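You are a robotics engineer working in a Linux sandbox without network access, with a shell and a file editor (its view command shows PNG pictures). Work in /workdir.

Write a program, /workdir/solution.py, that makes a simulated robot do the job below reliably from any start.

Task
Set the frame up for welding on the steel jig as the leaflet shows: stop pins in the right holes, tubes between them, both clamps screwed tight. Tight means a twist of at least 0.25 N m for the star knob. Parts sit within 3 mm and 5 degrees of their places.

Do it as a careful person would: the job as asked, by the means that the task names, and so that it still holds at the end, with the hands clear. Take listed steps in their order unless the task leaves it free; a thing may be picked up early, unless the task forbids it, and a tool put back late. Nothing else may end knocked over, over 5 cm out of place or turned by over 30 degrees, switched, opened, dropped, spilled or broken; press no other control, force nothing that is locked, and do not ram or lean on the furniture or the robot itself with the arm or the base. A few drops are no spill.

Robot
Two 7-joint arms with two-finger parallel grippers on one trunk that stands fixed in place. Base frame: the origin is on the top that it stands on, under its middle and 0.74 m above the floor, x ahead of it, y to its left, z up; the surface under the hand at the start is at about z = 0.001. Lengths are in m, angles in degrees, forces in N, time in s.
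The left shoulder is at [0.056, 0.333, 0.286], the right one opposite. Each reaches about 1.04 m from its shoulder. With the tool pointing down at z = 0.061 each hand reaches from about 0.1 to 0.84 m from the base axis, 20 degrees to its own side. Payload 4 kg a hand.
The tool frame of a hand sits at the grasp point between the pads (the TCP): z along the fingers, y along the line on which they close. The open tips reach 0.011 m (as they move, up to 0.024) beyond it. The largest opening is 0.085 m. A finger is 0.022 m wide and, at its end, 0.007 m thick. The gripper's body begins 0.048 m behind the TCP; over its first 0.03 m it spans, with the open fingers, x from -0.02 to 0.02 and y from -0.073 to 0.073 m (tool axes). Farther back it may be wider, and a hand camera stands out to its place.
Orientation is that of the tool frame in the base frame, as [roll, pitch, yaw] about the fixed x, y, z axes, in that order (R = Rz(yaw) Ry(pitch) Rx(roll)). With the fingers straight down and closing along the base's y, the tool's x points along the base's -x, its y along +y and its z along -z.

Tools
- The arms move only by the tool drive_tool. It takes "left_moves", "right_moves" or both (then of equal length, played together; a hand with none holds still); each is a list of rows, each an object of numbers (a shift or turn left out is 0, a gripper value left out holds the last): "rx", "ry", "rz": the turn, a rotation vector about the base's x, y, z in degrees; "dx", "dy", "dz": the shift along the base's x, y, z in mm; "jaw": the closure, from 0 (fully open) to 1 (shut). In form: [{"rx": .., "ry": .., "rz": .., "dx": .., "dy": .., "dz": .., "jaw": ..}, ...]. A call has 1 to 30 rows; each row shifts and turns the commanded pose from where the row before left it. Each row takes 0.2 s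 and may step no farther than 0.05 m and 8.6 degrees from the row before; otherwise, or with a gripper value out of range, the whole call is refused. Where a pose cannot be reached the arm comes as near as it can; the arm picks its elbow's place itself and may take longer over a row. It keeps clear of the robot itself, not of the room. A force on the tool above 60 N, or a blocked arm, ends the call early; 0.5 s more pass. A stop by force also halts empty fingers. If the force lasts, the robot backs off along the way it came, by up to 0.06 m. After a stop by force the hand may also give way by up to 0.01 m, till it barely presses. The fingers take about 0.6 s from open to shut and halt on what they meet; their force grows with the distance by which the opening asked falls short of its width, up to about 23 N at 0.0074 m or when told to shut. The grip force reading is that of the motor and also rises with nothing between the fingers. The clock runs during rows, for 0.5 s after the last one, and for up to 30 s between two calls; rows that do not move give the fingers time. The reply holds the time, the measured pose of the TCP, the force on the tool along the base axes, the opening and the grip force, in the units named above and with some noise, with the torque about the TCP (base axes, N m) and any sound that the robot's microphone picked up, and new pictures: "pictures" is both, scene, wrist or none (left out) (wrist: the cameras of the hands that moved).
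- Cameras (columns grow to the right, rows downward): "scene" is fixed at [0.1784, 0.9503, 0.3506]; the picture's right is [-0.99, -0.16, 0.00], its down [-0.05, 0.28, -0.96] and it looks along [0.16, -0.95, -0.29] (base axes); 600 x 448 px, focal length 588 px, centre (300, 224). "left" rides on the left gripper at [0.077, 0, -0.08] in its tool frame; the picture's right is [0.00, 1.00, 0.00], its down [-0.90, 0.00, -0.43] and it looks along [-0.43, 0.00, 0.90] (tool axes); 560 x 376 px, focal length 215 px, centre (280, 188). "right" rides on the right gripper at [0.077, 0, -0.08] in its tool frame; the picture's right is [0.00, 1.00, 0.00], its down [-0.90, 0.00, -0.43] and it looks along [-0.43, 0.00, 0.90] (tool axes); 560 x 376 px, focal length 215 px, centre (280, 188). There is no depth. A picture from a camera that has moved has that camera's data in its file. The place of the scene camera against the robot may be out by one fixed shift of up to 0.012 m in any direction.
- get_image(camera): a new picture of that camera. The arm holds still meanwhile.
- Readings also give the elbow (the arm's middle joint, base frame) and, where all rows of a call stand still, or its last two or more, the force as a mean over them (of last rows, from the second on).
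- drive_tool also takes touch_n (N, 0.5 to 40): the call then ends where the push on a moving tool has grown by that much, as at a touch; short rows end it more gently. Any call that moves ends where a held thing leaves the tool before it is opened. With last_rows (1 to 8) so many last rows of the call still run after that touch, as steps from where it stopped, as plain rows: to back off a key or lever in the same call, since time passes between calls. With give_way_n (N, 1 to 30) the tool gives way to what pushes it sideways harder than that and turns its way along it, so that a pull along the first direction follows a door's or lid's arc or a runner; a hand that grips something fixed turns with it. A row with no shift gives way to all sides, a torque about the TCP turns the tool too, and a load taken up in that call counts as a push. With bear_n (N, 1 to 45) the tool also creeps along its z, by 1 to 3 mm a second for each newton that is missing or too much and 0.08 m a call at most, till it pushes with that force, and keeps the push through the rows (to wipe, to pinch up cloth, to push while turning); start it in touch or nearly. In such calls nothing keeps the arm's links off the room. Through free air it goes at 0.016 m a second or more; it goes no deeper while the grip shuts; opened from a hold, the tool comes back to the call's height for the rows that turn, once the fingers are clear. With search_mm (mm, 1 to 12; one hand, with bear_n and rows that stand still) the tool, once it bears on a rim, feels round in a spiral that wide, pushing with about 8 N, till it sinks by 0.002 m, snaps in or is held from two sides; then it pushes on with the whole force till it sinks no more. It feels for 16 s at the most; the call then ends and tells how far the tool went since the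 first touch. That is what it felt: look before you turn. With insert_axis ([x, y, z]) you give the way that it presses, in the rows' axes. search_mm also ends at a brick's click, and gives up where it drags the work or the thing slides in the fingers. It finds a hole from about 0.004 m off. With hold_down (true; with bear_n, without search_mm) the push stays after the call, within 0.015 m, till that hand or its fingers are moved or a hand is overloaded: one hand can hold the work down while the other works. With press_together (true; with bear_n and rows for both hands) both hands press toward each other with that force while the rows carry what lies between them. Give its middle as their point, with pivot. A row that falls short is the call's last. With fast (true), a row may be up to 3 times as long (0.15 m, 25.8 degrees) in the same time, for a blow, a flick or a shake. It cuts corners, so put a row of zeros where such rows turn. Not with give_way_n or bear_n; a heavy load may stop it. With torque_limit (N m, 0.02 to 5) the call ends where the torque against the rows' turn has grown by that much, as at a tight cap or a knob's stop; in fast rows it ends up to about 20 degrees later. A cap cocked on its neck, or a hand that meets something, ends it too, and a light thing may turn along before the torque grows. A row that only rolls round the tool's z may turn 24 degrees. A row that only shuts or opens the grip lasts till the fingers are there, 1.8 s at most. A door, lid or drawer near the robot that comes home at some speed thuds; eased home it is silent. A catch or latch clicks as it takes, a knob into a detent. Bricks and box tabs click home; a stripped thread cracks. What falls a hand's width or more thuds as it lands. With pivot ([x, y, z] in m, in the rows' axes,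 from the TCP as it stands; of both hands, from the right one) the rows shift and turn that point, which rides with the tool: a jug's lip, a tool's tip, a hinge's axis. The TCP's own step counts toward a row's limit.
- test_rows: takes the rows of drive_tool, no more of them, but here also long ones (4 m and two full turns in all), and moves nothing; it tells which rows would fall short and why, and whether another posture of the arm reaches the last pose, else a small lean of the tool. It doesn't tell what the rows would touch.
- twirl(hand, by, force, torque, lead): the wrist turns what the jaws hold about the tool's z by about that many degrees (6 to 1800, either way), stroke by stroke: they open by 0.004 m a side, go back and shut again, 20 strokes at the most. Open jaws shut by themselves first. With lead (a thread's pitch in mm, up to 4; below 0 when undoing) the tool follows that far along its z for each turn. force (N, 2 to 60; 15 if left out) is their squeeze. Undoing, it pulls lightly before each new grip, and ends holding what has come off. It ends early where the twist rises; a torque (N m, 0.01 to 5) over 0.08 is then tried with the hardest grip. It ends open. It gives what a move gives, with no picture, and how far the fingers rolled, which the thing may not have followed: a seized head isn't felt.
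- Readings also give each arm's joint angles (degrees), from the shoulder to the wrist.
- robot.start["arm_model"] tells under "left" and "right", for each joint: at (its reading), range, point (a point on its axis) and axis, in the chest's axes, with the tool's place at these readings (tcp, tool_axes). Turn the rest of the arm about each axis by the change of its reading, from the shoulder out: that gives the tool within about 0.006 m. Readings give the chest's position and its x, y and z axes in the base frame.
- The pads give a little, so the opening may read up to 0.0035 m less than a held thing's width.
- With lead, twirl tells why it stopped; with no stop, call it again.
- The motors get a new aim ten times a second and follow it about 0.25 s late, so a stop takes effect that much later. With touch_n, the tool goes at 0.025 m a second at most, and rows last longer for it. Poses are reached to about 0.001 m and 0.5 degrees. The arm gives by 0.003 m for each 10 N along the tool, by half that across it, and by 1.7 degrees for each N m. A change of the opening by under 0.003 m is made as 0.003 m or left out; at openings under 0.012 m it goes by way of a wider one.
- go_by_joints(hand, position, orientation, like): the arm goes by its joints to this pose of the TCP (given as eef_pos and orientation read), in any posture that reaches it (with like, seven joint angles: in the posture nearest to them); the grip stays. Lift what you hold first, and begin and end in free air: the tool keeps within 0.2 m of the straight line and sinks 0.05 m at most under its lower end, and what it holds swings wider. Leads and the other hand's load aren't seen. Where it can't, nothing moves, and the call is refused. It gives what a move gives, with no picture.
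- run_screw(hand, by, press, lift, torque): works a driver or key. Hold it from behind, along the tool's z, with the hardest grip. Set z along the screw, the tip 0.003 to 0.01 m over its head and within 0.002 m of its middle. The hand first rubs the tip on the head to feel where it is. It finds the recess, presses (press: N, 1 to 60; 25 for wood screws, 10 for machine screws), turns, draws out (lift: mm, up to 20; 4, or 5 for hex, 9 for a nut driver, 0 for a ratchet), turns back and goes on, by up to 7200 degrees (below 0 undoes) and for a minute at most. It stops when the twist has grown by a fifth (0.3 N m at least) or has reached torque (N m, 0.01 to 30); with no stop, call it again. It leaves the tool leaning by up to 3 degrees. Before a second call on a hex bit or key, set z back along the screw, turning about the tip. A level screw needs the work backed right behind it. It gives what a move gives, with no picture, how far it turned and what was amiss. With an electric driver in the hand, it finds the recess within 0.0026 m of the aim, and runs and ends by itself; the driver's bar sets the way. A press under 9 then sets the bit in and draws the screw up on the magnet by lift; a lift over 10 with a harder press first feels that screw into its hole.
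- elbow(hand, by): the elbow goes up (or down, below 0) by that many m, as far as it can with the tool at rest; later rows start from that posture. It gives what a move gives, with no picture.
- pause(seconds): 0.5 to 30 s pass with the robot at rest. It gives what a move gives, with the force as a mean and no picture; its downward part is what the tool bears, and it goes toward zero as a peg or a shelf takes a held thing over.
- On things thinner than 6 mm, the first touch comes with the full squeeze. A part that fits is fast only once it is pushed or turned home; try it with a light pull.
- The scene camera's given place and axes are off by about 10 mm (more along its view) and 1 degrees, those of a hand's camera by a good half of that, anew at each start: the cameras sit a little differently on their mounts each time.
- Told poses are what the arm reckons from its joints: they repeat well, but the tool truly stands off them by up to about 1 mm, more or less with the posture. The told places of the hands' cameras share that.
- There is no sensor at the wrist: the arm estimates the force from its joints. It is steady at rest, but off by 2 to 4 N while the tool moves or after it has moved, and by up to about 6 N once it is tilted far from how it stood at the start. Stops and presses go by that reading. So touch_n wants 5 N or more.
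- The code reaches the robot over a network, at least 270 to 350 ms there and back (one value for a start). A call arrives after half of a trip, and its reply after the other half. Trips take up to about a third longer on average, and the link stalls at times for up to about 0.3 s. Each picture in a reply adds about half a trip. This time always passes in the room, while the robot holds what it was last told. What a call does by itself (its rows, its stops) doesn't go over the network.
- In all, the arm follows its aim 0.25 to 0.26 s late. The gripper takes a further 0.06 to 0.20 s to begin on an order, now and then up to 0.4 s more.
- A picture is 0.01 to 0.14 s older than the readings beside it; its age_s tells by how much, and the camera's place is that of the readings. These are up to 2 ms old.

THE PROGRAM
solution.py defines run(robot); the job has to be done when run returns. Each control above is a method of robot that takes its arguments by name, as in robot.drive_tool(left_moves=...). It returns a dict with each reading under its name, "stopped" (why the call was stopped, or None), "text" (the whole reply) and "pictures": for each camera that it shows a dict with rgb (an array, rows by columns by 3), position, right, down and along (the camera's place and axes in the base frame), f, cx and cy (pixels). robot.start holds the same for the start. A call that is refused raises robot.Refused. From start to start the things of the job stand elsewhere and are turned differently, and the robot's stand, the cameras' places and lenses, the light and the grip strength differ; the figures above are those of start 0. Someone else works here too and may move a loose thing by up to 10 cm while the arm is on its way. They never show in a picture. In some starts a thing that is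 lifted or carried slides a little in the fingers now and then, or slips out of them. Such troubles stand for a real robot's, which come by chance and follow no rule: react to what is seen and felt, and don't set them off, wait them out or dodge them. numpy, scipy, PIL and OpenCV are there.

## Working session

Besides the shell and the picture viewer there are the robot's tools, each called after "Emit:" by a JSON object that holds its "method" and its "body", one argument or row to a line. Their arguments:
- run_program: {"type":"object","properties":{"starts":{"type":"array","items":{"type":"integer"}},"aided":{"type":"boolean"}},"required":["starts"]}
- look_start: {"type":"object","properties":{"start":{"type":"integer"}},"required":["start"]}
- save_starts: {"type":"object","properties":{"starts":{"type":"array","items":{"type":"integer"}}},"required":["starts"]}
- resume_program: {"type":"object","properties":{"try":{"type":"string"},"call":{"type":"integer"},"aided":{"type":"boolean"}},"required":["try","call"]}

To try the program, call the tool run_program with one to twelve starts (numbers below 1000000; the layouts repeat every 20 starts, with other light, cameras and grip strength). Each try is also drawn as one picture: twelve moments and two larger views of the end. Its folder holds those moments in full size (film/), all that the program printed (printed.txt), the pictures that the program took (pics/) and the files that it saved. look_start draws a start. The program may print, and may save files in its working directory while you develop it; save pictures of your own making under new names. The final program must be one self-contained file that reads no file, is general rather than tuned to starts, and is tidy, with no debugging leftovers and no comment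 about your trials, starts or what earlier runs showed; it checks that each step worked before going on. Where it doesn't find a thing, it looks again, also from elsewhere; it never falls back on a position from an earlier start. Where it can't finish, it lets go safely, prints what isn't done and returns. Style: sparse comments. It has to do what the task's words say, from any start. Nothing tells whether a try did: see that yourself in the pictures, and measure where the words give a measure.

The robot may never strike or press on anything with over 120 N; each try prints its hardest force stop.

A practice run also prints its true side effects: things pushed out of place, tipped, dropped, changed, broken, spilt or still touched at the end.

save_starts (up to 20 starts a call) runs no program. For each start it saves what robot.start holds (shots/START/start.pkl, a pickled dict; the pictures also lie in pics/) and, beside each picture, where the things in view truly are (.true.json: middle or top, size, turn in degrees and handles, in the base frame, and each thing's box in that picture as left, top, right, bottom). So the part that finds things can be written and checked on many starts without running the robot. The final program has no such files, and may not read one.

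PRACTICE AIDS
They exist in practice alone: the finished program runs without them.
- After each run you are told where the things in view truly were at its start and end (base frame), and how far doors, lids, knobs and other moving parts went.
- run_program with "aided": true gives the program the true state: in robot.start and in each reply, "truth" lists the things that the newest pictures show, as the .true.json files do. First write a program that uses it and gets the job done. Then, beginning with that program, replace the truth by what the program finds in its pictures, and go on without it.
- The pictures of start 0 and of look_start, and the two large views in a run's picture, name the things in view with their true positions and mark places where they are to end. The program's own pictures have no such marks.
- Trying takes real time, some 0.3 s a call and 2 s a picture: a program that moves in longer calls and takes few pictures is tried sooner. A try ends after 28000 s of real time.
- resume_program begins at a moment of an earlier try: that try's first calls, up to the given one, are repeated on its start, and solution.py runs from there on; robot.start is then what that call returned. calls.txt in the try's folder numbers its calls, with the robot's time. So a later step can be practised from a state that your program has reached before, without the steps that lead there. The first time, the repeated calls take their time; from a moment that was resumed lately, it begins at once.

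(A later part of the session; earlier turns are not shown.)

Emit:
{"method": "resume_program", "body": {
  "try": "014_start17",
  "call": 341,
  "aided": true
}}

```text
start 17: the program ran to its end; ended at 660 s after 25 calls; force stops 0; side effects: none; picture: runs/015_start17/film.png
truly, at the start (base frame, m): stop pin middle [0.288, 0.314, 0.035], turned -90.0 degrees; stop pin middle [0.35, 0.314, 0.035], turned -90.0 degrees; stop pin middle [0.412, 0.314, 0.035], turned -90.0 degrees; stop pin middle [0.474, 0.314, 0.035], turned -90.0 degrees; stop pin middle [0.288, 0.256, 0.035], turned -90.0 degrees; stop pin middle [0.35, 0.256, 0.035], turned -90.0 degrees; stop pin middle [0.412, 0.256, 0.035], turned -90.0 degrees; stop pin middle [0.474, 0.256, 0.035], turned -90.0 degrees; long tube middle [0.416, 0.2, 0.013], turned 179.0 degrees; short tube middle [0.452, -0.348, 0.013], turned -4.0 degrees; long tube middle [0.359, -0.28, 0.013], turned -5.0 degrees; short tube middle [0.425, -0.407, 0.013], turned -178.0 degrees; cross tube middle [0.451, -0.451, 0.013], turned -90.0 degrees; clamp bar middle [0.144, -0.13, 0.008], turned -133.0 degrees; clamp bar middle [0.53, -0.504, 0.008], turned 172.0 degrees; star knob middle [0.225, 0.4, 0.014], turned -164.0 degrees
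truly, at the end (base frame, m): stop pin middle [0.281, 0.055, 0.044], turned -92.0 degrees; stop pin middle [0.332, 0.105, 0.044], turned -124.0 degrees; stop pin middle [0.431, 0.105, 0.044], turned -123.0 degrees; stop pin middle [0.481, 0.055, 0.044], turned -125.0 degrees; stop pin middle [0.281, -0.145, 0.044], turned -131.0 degrees; stop pin middle [0.331, -0.195, 0.044], turned -140.0 degrees; stop pin middle [0.431, -0.195, 0.044], turned -138.0 degrees; stop pin middle [0.481, -0.145, 0.044], turned -122.0 degrees; long tube middle [0.457, -0.044, 0.048], turned 90.0 degrees; short tube middle [0.382, 0.079, 0.048], turned 180.0 degrees; long tube middle [0.307, -0.045, 0.048], turned -90.0 degrees; short tube middle [0.429, -0.419, 0.012], turned -178.0 degrees; cross tube middle [0.453, -0.452, 0.013], turned -89.0 degrees; clamp bar middle [0.53, -0.504, 0.008], turned 172.0 degrees; star knob middle [0.225, 0.4, 0.014], turned -164.0 degrees; star knob middle [0.384, 0.399, 0.014], turned 127.0 degrees
clock 659.8 calls 25 None
```

```bash
cd /workdir && cat build.sh && wc -l src/*.py
```

```text
#!/bin/sh
cd /workdir; cat src/[0-9]*.py > solution.py
[ -n "$1" ] && cat src/dev_$1.py >> solution.py
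python3 -c "import ast;ast.parse(open('solution.py').read())" && wc -l solution.py
  159 src/10_geometry.py
  159 src/15_parts.py
  187 src/20_vision.py
  160 src/25_fit.py
  212 src/30_arm.py
  108 src/40_bench.py
  276 src/45_lookout.py
  211 src/48_handler.py
  259 src/50_job.py
   13 src/90_run.py
   20 src/dev_arm.py
   84 src/dev_log.py
 1848 total
```

```bash
cd /workdir && cat src/10_geometry.py src/15_parts.py src/30_arm.py
```

```text
"""Sets the tube frame up on the welding jig: stop pins, tubes, clamp bars, star knobs."""
from collections import namedtuple
from functools import cached_property, lru_cache
from itertools import islice, product, takewhile

import cv2
import numpy as np
from scipy import ndimage
from scipy.optimize import least_squares
from scipy.spatial.transform import Rotation

UP = np.array([0.0, 0.0, 1.0])
CHANCE = np.random.default_rng(0)
PLATE_Z, STUD_Z, RACK_Z = 0.035, 0.087, 0.026
HOLES = np.array([(0.05 * i, 0.05 * j, 0.0) for i in range(-2, 3) for j in range(-3, 4)
                  if (i, abs(j)) != (0, 1)])


def turn(axis, degrees):
    return Rotation.from_rotvec(np.radians(degrees) * np.asarray(axis, float)).as_matrix()


def pose(p=(0, 0, 0), yaw=0.0, R=None):
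    T = np.eye(4)
    T[:3, :3] = turn(UP, yaw) if R is None else R
    T[:3, 3] = p
    return T


def inv(T):
    return pose(-T[:3, :3].T @ T[:3, 3], R=T[:3, :3].T)


def apply(T, points):
    return np.asarray(points, float) @ T[:3, :3].T + T[:3, 3]


def shifted(T, by):
    return pose(T[:3, 3] + by, R=T[:3, :3])


def twist(x):
    """A pose from a shift in m and a rotation vector in radians."""
    return pose(x[:3], R=Rotation.from_rotvec(x[3:6]).as_matrix())


def rotvec(R):
    return Rotation.from_matrix(R).as_rotvec(degrees=True)


def apart(A, B):
    """Distance in m and angle in degrees between two poses."""
    return np.linalg.norm(A[:3, 3] - B[:3, 3]), np.linalg.norm(rotvec(A[:3, :3] @ B[:3, :3].T))


def unit(v):
    return v / np.maximum(np.linalg.norm(v, axis=-1, keepdims=True), 1e-9)


def wrap(degrees):
    return (degrees + 180) % 360 - 180


def heading(v):
    return np.degrees(np.arctan2(v[1], v[0]))


def tool_axes(yaw, lean=0.0):
    """Fingers down, the camera looking toward yaw; a positive lean lowers the camera."""
    return turn(UP, yaw) @ turn((0, 1, 0), 180 - lean)


def away(tool):
    """The steepest way up that lies in the plane between the fingers."""
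    return unit(UP - tool[2, 1] * tool[:3, 1])


def ring(radius, n):
    a = np.arange(n) * 2 * np.pi / n
    return radius * np.c_[np.cos(a), np.sin(a)]


def ramp(x, low, high):
    return np.clip((x - low) / (high - low), 0, 1)


class Box:
    """An obstacle: a box round a pose, rounded by a radius."""

    def __init__(self, T, half, radius=0.0):
        self.T, self.half, self.radius = T, np.array(half, float), radius

    @classmethod
    def rod(cls, a, b, radius):
        z = unit(b - a)
        x = unit(np.cross(z, (0.6, 0.8, 0.01)))
        return cls(pose((a + b) / 2, R=np.c_[x, np.cross(z, x), z]),
                   (0, 0, np.linalg.norm(b - a) / 2), radius)

    def moved(self, T):
        return Box(T @ self.T, self.half, self.radius)

    def local(self, points):
        return (points - self.T[:3, 3]) @ self.T[:3, :3]

    def distance(self, points):
        d = np.abs(self.local(points)) - self.half
        return np.linalg.norm(np.maximum(d, 0), axis=-1) + np.minimum(d.max(-1), 0) - self.radius

    def hides(self, points, eye):
        start = self.local(eye)
        way = self.local(points) - start + 1e-9
        half = (self.half + 0.85 * self.radius) * np.sign(way)
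        enter, leave = ((-half - start) / way).max(-1), ((half - start) / way).min(-1)
        return (enter < leave) & (leave > 0) & (enter < 0.985)


def clearance(balls, T, obstacles):
    """The least distance from balls (x, y, z, radius) carried by the poses T to the obstacles."""
    T = np.reshape(T, (-1, 4, 4))
    points = balls[:, :3] @ T[:, :3, :3].transpose(0, 2, 1) + T[:, None, :3, 3]
    middle = points.mean((0, 1))
    reach = (np.linalg.norm(points - middle, axis=-1) + balls[:, 3]).max()
    least = 0.1
    for box in obstacles:
        if box.distance(middle) - reach < least:
            least = min(least, (box.distance(points) - balls[:, 3]).min())
    return least


def tip_reach(gap):
    """How far the finger tips stand beyond the TCP at an opening."""
    return np.interp(gap, [0, 0.025, 0.042, 0.06, 0.085], [0.024, 0.0235, 0.0222, 0.019, 0.011])


def hand_balls(gap):
    tip, y = tip_reach(gap), gap / 2
    finger = [(x, y + 0.0035, tip - back, 0.0035) for x in (-0.0075, 0, 0.0075)
              for back in (0.0035, 0.013, 0.023, 0.033)]
    finger += [(0, y + 0.011, tip - 0.048, 0.014), (0, y + 0.018, tip - 0.064, 0.017),
               (0, 0.035 + gap / 4, -0.068, 0.02)]
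    body = [(0, 0, -0.1, 0.042), (0, 0, -0.15, 0.047), (0, 0, -0.21, 0.048), (0, 0, -0.26, 0.05),
            (0, 0, -0.31, 0.06), (0.079, 0, -0.086, 0.026), (0.055, 0, -0.165, 0.04)]
    return np.array(finger + [(x, -y, z, r) for x, y, z, r in finger] + body)


def finger_boxes(gap):
    """What of the gripper stands in its own camera's picture."""
    tip, y = tip_reach(gap), gap / 2
    boxes = [Box(pose((0, 0, -0.075)), (0.022, 0.04, 0.022))]
    for side in (1, -1):
        knuckle, root = np.array([0, side * (y + 0.011), tip - 0.04]), np.array([0, side * 0.016, -0.07])
        z = unit(knuckle - root)
        link = pose((knuckle + root) / 2, R=np.c_[(1, 0, 0), np.cross(z, (1, 0, 0)), z])
        boxes += [Box(pose((0, side * (y + 0.0045), tip - 0.019)), (0.012, 0.0045, 0.02)),
                  Box(pose((0, side * (y + 0.012), tip - 0.033)), (0.009, 0.008, 0.016)),
                  Box(pose((0, side * (y + 0.026), tip - 0.062)), (0.015, 0.02, 0.022)),
                  Box(link, (0.02, 0.006, np.linalg.norm(knuckle - root) / 2))]
    return boxes


def prism_edges(outline, low, high, bevel=(0, 0), caps=(1, -1)):
    """Points on a prism's edges: place, direction, the two faces' normals, edge number, curved side."""
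    curved = len(outline) > 4
    along = np.c_[unit(np.roll(outline, -1, 0) - outline), np.zeros(len(outline))]
    out = np.cross(along, UP)
    rows = []
    for i, (a, b) in enumerate(zip(outline, np.roll(outline, -1, 0))):
        n = 1 if curved else int(np.clip(np.linalg.norm(b - a) / 0.003, 3, 16))
        for cap in caps:
            number = i * 4 // len(outline) + 5 * (cap + 1)
            inset, z = (bevel[1], high) if cap > 0 else (bevel[0], low)
            rows += [(*(a + s * (b - a) - inset * out[i, :2]), z, *along[i], *out[i], *(cap * UP), number, 0)
                     for s in 0.06 + 0.88 * (np.arange(n) + 0.5) / n]
        n = min(int((high - low) / 0.004), 8 if curved else 3)
        rows += [(*a, low + (high - low) * s, *UP, *out[i - 1], *out[i], 20 + i * 4 // len(outline), curved)
                 for s in (np.arange(n) + 0.5) / max(n, 1)]
    return np.array(rows)


class Kind:
    """The shape of one sort of part; its frame lies in the face that it rests on when in place."""

    def __init__(self, name, count, colour, prisms, marks, symmetries, stances, sides):
        self.name, self.count, self.colour, self.symmetries = name, count, colour, np.array(symmetries)
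        self.solids, edges, skin, balls = [], [], [], []
        for outline, low, high, *bevel in prisms:
            middle, half = (outline.max(0) + outline.min(0)) / 2, np.ptp(outline, axis=0) / 2
            round_off = 0.005 * (len(outline) > 4)
            self.solids.append(Box(pose((*middle, (low + high) / 2)),
                                   np.r_[half, (high - low) / 2] - round_off, round_off))
            edges.append(prism_edges(outline, low, high, *bevel))
            rim = edges[-1][edges[-1][:, 11] > 0.5][::2]
            for cap, z in ((1, high), (-1, low)):
                skin += [(*(p[:2] - 0.004 * p[6:8]), z, *(cap * UP)) for p in rim]
            skin += [(*p[:2], (low + high) / 2, *p[6:9]) for p in rim]
            balls += [(*p, z, 0) for p in np.vstack([rim[:, :2], outline[:4]]) for z in (low, high)]
        for k, solid in enumerate(self.solids):
            edges = [rows if j == k else rows[solid.distance(rows[:, :3]) > 1e-5] for j, rows in enumerate(edges)]
        for outline, face in marks:
            rows = prism_edges(outline, 0, 0, caps=(1,))
            rows[:, :3], rows[:, 3:6] = apply(face, rows[:, :3]), rows[:, 3:6] @ face[:3, :3].T
            rows[:, 6:12], rows[:, 12] = np.tile(face[:3, 2], 2), 0
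            edges.append(rows)
        self.edges = np.vstack([rows + np.eye(14)[12] * 100 * k for k, rows in enumerate(edges)])
        self.skin, self.balls = np.array(skin), np.array(balls)
        self.middle = UP * (self.balls[:, 2].min() + self.balls[:, 2].max()) / 2
        self.length = np.ptp(self.balls[:, 0])
        self.slender = self.length > 0.1
        self.stances = [SAME] + [self.standing(turn((1, 0, 0), roll)) for roll in stances]
        self.twins = self.lookalikes()
        self.grips = [grip for side in sides for grip in self.grips_from(*side)]
        self.grip_axes = np.array([grip.T[:3, 2] for grip in self.grips])

    def lookalikes(self):
        """The turns of the part that leave its main body where it is."""
        body, twins = self.solids[0].T, []
        for roll, yaw in product(range(0, 360, 90 if self.colour == 'steel' else 180), (0, 180)):
            twin = body @ pose(R=turn((1, 0, 0), roll) @ turn(UP, yaw)) @ inv(body)
            if not any(np.allclose(twin, other @ S) for other in twins for S in self.symmetries):
                twins.append(twin)
        return twins

    def standing(self, R):
        return pose(-UP * (self.balls[:, :3] @ R[2]).min(), R=R)

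    def releases(self):
        """The ways to let the part go on the bench top, each with the stance that it falls into."""
        tips = (0, 38, -38) if self.slender else (0,)
        return [(self.standing(turn((1, 0, 0), tip) @ stance[:3, :3]), stance)
                for stance in self.stances[self is PIN:] for tip in tips]

    def grips_from(self, cost, frame, width, depth, leans):
        """Poses of the tool in the part's frame, each with a cost and the part's width there."""
        offsets = [s for s in (0, 0.02, -0.02, 0.04, -0.04, 0.06, -0.06) if abs(s) < 0.3 * self.length]
        flips = (0,) if any(np.allclose(S, HALF) for S in self.symmetries) else (0, 180)
        for flip, lean, offset, short in product(flips, leans, offsets, (0, 0.004, 0.008, 0.012, 0.015)):
            if depth - short > (-0.006 if self.slender else 0):
                R = tool_axes(flip, lean)
                tcp = np.array([offset, 0, 0]) + R[:, 2] * (depth - short - tip_reach(width))
                yield Grip(cost + abs(offset) * 80 + short * 250, frame @ pose(tcp, R=R), width)

    def slants(self, T):
        """For each grip, how near to straight down the tool can be at a part that lies at T."""
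        down = -(T @ self.symmetries)[:, 2, :3] @ self.grip_axes.T
        return np.degrees(np.arccos(np.clip(down.max(0), -1, 1)))

    def tilt(self, T):
        """How far from upright a part lies."""
        return np.degrees(np.arccos(np.clip((T @ self.symmetries)[:, 2, 2].max(), -1, 1)))

    def alike(self, A, B):
        """The pose that looks like A and is turned least from B."""
        if self is PIN:
            M = A[:3, :3].T @ B[:3, :3]
            return A @ pose(yaw=heading((M[0, 0] + M[1, 1], M[1, 0] - M[0, 1])))
        return max(A @ self.symmetries, key=lambda T: np.trace(T[:3, :3].T @ B[:3, :3]))

    def level(self, mm):
        """The spread of a search among level poses."""
        return mm, mm, 0, 0, 0, mm * 0.1 / self.length if self.slender else 12

    def loose(self, mm):
        yaw = self.level(mm)[5]
        return mm, mm, mm, 2.5 * mm, 2 * yaw if self.slender else 10, yaw

    def boxes(self, T):
        return [solid.moved(T) for solid in self.solids]


def mitred(length):
    return np.array([(-length / 2, -0.0125), (length / 2, -0.0125),
                     (length / 2 - 0.025, 0.0125), (0.025 - length / 2, 0.0125)])


def oblong(x, y, middle=(0, 0)):
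    return np.array([(-x, -y), (x, -y), (x, y), (-x, y)]) / 2 + middle


def turned_over(height, axis):
    return pose((0, 0, height), R=turn(axis, 180))


def rolled(height, degrees):
    return pose((0, 0, height), R=turn((1, 0, 0), degrees))


Grip = namedtuple('Grip', 'cost T width')
SAME, HALF = np.eye(4), pose(yaw=180)
ALONG, ALL_ROUND = range(-60, 61, 15), range(-180, 180, 15)
STAR = ring(1, 36) * np.tile([0.0208, 0.0203, 0.0183, 0.0181, 0.0183, 0.0203], 6)[:, None]
TUBE_SIDES = [(0, rolled(0.0125, a), 0.025, 0.0095, ALONG) for a in (0, 90, 180, 270)]

PIN = Kind('stop pin', 8, 'brass',
           prisms=[(ring(0.0125, 24), 0, 0.038, (0, 0.0017)), (ring(0.0075, 24), -0.02, 0, (0.001, 0))],
           marks=[], symmetries=[pose(yaw=a) for a in range(0, 360, 15)], stances=(90, 180),
           sides=[(0, rolled(0.02, 0), 0.025, 0.0145, ALL_ROUND)]
           + [(4, rolled(0.009, a), 0.058, 0.0095, [0]) for a in (90, 270)])
LONG = Kind('long tube', 2, 'steel', prisms=[(mitred(0.272), 0, 0.025)],
            marks=[(oblong(0.0134, 0.009, (0, 0.008)), rolled(0.025, 0)),
                   (oblong(0.0134, 0.004), shifted(rolled(0.023, -90), (0, 0.0125, 0)))],
            symmetries=[SAME], stances=(90, 270, 180), sides=TUBE_SIDES)
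SHORT = Kind('short tube', 2, 'steel', prisms=[(mitred(0.172), 0, 0.025)], marks=[],
             symmetries=[SAME, turned_over(0.025, (0, 1, 0))], stances=(90, 270), sides=TUBE_SIDES)
CROSS = Kind('cross tube', 1, 'steel',
             prisms=[(oblong(0.122, 0.025), 0, 0.025)]
             + [(oblong(0.008, 0.012, (x, 0)), 0.023, 0.025) for x in (-0.065, 0.065)],
             marks=[], symmetries=[SAME, HALF], stances=(90, 180), sides=TUBE_SIDES)
BAR = Kind('clamp bar', 2, 'red', prisms=[(oblong(0.168, 0.028), 0, 0.015)],
           marks=[(ring(0.0055, 12), face) for face in (rolled(0.015, 0), rolled(0, 180))],
           symmetries=[SAME, HALF, turned_over(0.015, (0, 1, 0)), turned_over(0.015, (1, 0, 0))], stances=(90,),
           sides=[(0, rolled(0.0075, 0), 0.028, 0.0045, ALONG), (0, rolled(0.0075, 90), 0.015, 0.0095, ALONG)])
KNOB = Kind('star knob', 2, 'black', prisms=[(STAR, 0.012, 0.027), (ring(0.011, 24), 0, 0.012)],
            marks=[(ring(0.0053, 12), face) for face in (rolled(0.027, 0), rolled(0, 180))],
            symmetries=[pose(yaw=a) for a in range(0, 360, 60)], stances=(52, 90, 180),
            sides=[(a / 100, pose((0, 0, 0.0195), a), 0.0405, 0.0095, ALL_ROUND) for a in (0, 15, 30, 45)]
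            + [(4, rolled(0.0135, a), 0.027, 0.0095, (-15, 0, 15, 30)) for a in (90, 270)])
KINDS = [PIN, LONG, SHORT, CROSS, BAR, KNOB]


class Trouble(Exception):
    """A step did not go as planned and may be tried again."""


class Stuck(Exception):
    """The job cannot go on."""


class Arm:
    UPPER, FORE, HAND = 0.4208, 0.3143, 0.3097
    FULL = 0.085

    def __init__(self, link, name):
        self.link, self.name = link, name
        self.side = 1 if name == 'left' else -1
        model, picture = link.reply['arm_model'][name], link.reply['pictures'][name]
        self.foot = np.r_[np.add(link.reply['chest position'], model['point'][0])[:2], 0]
        self.shoulder = self.foot + UP * link.reply['chest position'][2]
        self.aim = self.at
        self.held = self.grasp = self.width = self.jig = self.view = None
        axes = Rotation.from_matrix(np.c_[picture['right'], picture['down'], picture['along']])
        self.eye = inv(self.at) @ pose(picture['position'], R=axes.as_matrix())
        self.focal, self.centre = picture['f'], np.array([picture['cx'], picture['cy']]) - 0.5
        self.size = np.array(np.shape(picture['rgb'])[1::-1])
        self.white = np.full(3, 100.0)

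    def read(self, what):
        return self.link.reply[f'{self.name}_{what}']

    @property
    def at(self):
        R = Rotation.from_euler('xyz', self.read('orientation'), degrees=True).as_matrix()
        return pose(self.read('eef_pos'), R=R)

    @property
    def gap(self):
        return self.read('finger_gap')

    @property
    def lost_hold(self):
        return self.held is not None and self.gap < self.width - 0.01

    def links(self):
        T = self.at
        joints = [self.shoulder, np.array(self.read('elbow')), apply(T, (0, 0, -self.HAND)), apply(T, (0, 0, -0.05))]
        return [Box.rod(a, b, r) for a, b, r in zip(joints, joints[1:], (0.06, 0.06, 0.09))]

    def posture(self, T):
        """The right-handed joint angles for a pose with the elbow straight up, and the arm's stretch."""
        z = T[:3, 2]
        span = T[:3, 3] - self.HAND * z - self.shoulder
        stretch = np.linalg.norm(span)
        out = unit(span * (1, 1, 0))
        across = np.cross(UP, out)
        at_shoulder = (self.UPPER ** 2 + stretch ** 2 - self.FORE ** 2) / (2 * self.UPPER * stretch)
        at_elbow = (stretch ** 2 - self.UPPER ** 2 - self.FORE ** 2) / (2 * self.UPPER * self.FORE)
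        lift = np.arccos(span[2] / stretch) - np.arccos(np.clip(at_shoulder, -1, 1))
        flex = np.arccos(np.clip(at_elbow, -1, 1))
        fore = np.sin(lift + flex) * out + np.cos(lift + flex) * UP
        hinge = np.cross(fore, z)
        hinge = unit(hinge * np.sign(hinge @ across + 0.15) + 0.05 * across)
        swing = np.arctan2(np.cross(across, hinge) @ fore, across @ hinge)
        bend = np.arctan2(np.cross(fore, z) @ hinge, fore @ z)
        roll = np.arctan2(hinge @ T[:3, 0], -hinge @ T[:3, 1])
        return np.degrees([np.arctan2(out[1], out[0]), lift, 0, flex, -swing, bend, roll]), stretch

    def strain(self, T):
        """How awkward a pose is; infinite when it is out of reach."""
        (azimuth, lift, _, _, swing, bend, roll), stretch = self.posture(T)
        apart_by = np.linalg.norm((apply(T, (0, 0, -self.HAND)) - self.link.other(self).shoulder)[:2])
        if (not 0.25 < stretch < 0.728 or lift < 0 or apart_by < 0.18 or not -86 < self.side * azimuth < 165
                or max(abs(bend), abs(swing)) > 112 or abs(roll) > 165):
            return np.inf
        return (max(0.28 - stretch, 0) * 20 + max(stretch - 0.62, 0) * 15 + max(12 - lift, 0) / 8
                + max(abs(roll) - 115, 0) / 20 + max(abs(swing) - 45, 0) / 40 + max(0.26 - apart_by, 0) * 15)

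    def roll(self):
        """The present wrist roll, on the side of its stop where the last joint really is."""
        joint = -self.side * self.read('joint angles')[6]
        return joint + wrap(self.posture(self.aim)[0][6] - joint)

    def swivel(self):
        return abs(self.read('joint angles')[2])

    def route(self, A, B, height, roll, pace=1.0):
        """Poses from A up to a height, across and down to B that keep the wrist off its stop."""
        def split(T):
            tilt = turn(unit(np.cross(-UP, T[:3, 2])), np.degrees(np.arccos(np.clip(-T[2, 2], -1, 1))))
            yaw = heading(-(tilt.T @ T[:3, 0]))
            return yaw, rotvec(tool_axes(yaw).T @ T[:3, :3])

        (yaw_a, tilt_a), (yaw_b, tilt_b) = split(A), split(B)
        a, b = (T[:2, 3] - self.foot[:2] for T in (A, B))
        swing, lengths = heading(b) - heading(a), np.linalg.norm([a, b], axis=1)
        best = np.inf, None
        for spin in wrap(yaw_b - yaw_a) + np.array([0, 360, -360]):
            across = []
            for s in np.linspace(0, 1, 3 + int(max(np.linalg.norm(b - a) / 0.045, abs(spin) / 16, abs(swing) / 12))):
                xy, turned = a + s * (b - a), s ** pace if pace >= 1 else 1 - (1 - s) ** (1 / pace)
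                radius = max(np.linalg.norm(xy), min(np.interp(s, (0, 1), lengths), 0.36))
                angle = heading(xy) if abs(swing) < 120 else heading(a) + s * swing
                tilt = Rotation.from_rotvec(tilt_a + turned * (tilt_b - tilt_a), degrees=True).as_matrix()
                z = max(height, np.interp(s, (0, 1), (A[2, 3], B[2, 3])))
                across.append(pose(self.foot + turn(UP, angle) @ (radius, 0, z), R=tool_axes(yaw_a + turned * spin) @ tilt))
            end = abs(np.unwrap([roll] + [self.posture(T)[0][6] for T in across], period=360)[-1])
            if end < best[0]:
                best = end, across + [B]
            if end < 180:
                break
        return best[1]

    def rows(self, path, step, angle):
        """Rows of at most step m and angle degrees that follow the path."""
        poses, rows = [self.aim, *path], []
        for A, B in zip(poses, poses[1:]):
            shift, spin = B[:3, 3] - A[:3, 3], rotvec(B[:3, :3] @ A[:3, :3].T)
            n = int(np.ceil(max(np.linalg.norm(shift) / step, np.linalg.norm(spin) / angle) - 1e-4))
            rows += [np.r_[shift * 1000, spin] / max(n, 1)] * n
        return rows or [np.zeros(6)]

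    def spelled(self, rows, gap=None):
        moves = [dict(zip(('dx', 'dy', 'dz', 'rx', 'ry', 'rz'), map(float, row))) for row in rows]
        if gap is not None:
            moves[0]['jaw'] = float(np.clip(1 - gap / self.FULL, 0, 1))
        return {f'{self.name}_moves': moves}

    def reaches(self, path):
        keep = np.unique(np.linspace(0, len(path) - 1, 30).round().astype(int))
        try:
            return 'short' not in self.link.robot.test_rows(**self.spelled(self.rows([path[i] for i in keep], 9, 180)))['text']
        except self.link.robot.Refused:
            return False

    def move(self, path, step=0.048, gap=None, **options):
        """Follows a path; tells whether it ended early, at a touch."""
        rows = self.rows(np.reshape(path, (-1, 4, 4)), step, 8.4)
        for first in range(0, len(rows), 30):
            batch, start = rows[first:first + 30], self.aim
            stopped = self.link.call('drive_tool', **self.spelled(batch, gap), **options)['stopped'] or ''
            for row in batch:
                self.aim = pose(self.aim[:3, 3] + row[:3] / 1000,
                                R=Rotation.from_rotvec(row[3:], degrees=True).as_matrix() @ self.aim[:3, :3])
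            touched = 'as much as was asked' in stopped
            if touched:
                way = unit(self.aim[:3, 3] - start[:3, 3])
                self.aim = shifted(start, way * (way @ (self.at[:3, 3] - start[:3, 3])))
            off, askew = apart(self.aim, self.at)
            if off > 0.003 or askew > 1.5 or (stopped and not touched):
                self.aim = self.at
            if self.lost_hold:
                raise Trouble(f'the {self.held.kind.name} slipped out')
            if touched:
                return True
            if stopped or off > 0.012 or askew > 6:
                raise Trouble(f'the {self.name} arm did not get there: {stopped}')
        return False

    def shift(self, by, **options):
        return self.move(shifted(self.aim, by), **options)

    def grip(self, gap):
        self.move(self.aim, gap=gap)

    def home_in(self, T, heights):
        """Comes down over a pose in steps, making up for the mean miss of the steps before."""
        misses, slack = [], np.zeros(6)
        for height in heights:
            self.move(pose(T[:3, 3] + (*slack[:2], height), R=twist(slack)[:3, :3] @ T[:3, :3]), step=0.02)
            askew = np.radians(rotvec(self.aim[:3, :3] @ self.at[:3, :3].T))
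            misses.append(np.r_[self.aim[:3, 3] - self.at[:3, 3], askew])
            slack = np.mean(misses, axis=0)

    def straighten(self, T=None):
        """Goes by the joints to a pose, or stays, with the elbow straight up."""
        T = self.aim if T is None else T
        like = self.posture(T)[0] * np.resize([-self.side, 1], 7)
        try:
            self.link.call('go_by_joints', hand=self.name, position=T[:3, 3].tolist(), like=like.tolist(),
                           orientation=Rotation.from_matrix(T[:3, :3]).as_euler('xyz', degrees=True).tolist())
        except self.link.robot.Refused:
            return False
        self.aim = T if apart(T, self.at)[0] < 0.003 else self.at
        return apart(T, self.at)[0] < 0.01


class Link:
    """The robot, its newest readings and its two arms."""

    def __init__(self, robot):
        self.robot, self.reply = robot, robot.start
        self.arms = [Arm(self, 'right'), Arm(self, 'left')]

    def call(self, tool, **arguments):
        self.reply = getattr(self.robot, tool)(**arguments)
        return self.reply

    def other(self, arm):
        return self.arms[arm is self.arms[0]]

    def trunk(self):
        return [Box.rod(np.zeros(3), UP * 0.05, 0.044), Box(pose((-0.015, 0, 0.09)), (0.094, 0.03, 0.022)),
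                Box.rod(UP * 0.1, np.array([-0.17, 0, 0.8]), 0.025),
                *(Box.rod(arm.foot, arm.shoulder, 0.052) for arm in self.arms)]

    @lru_cache
    def berth(self, arm):
        """The room round the trunk and the other, parked arm that a hand stays out of."""
        shoulder = self.other(arm).shoulder
        return [Box(box.T, box.half, box.radius + 0.016)
                for box in self.trunk() + [Box.rod(shoulder, shoulder + UP * 0.4, 0.06)]]
```

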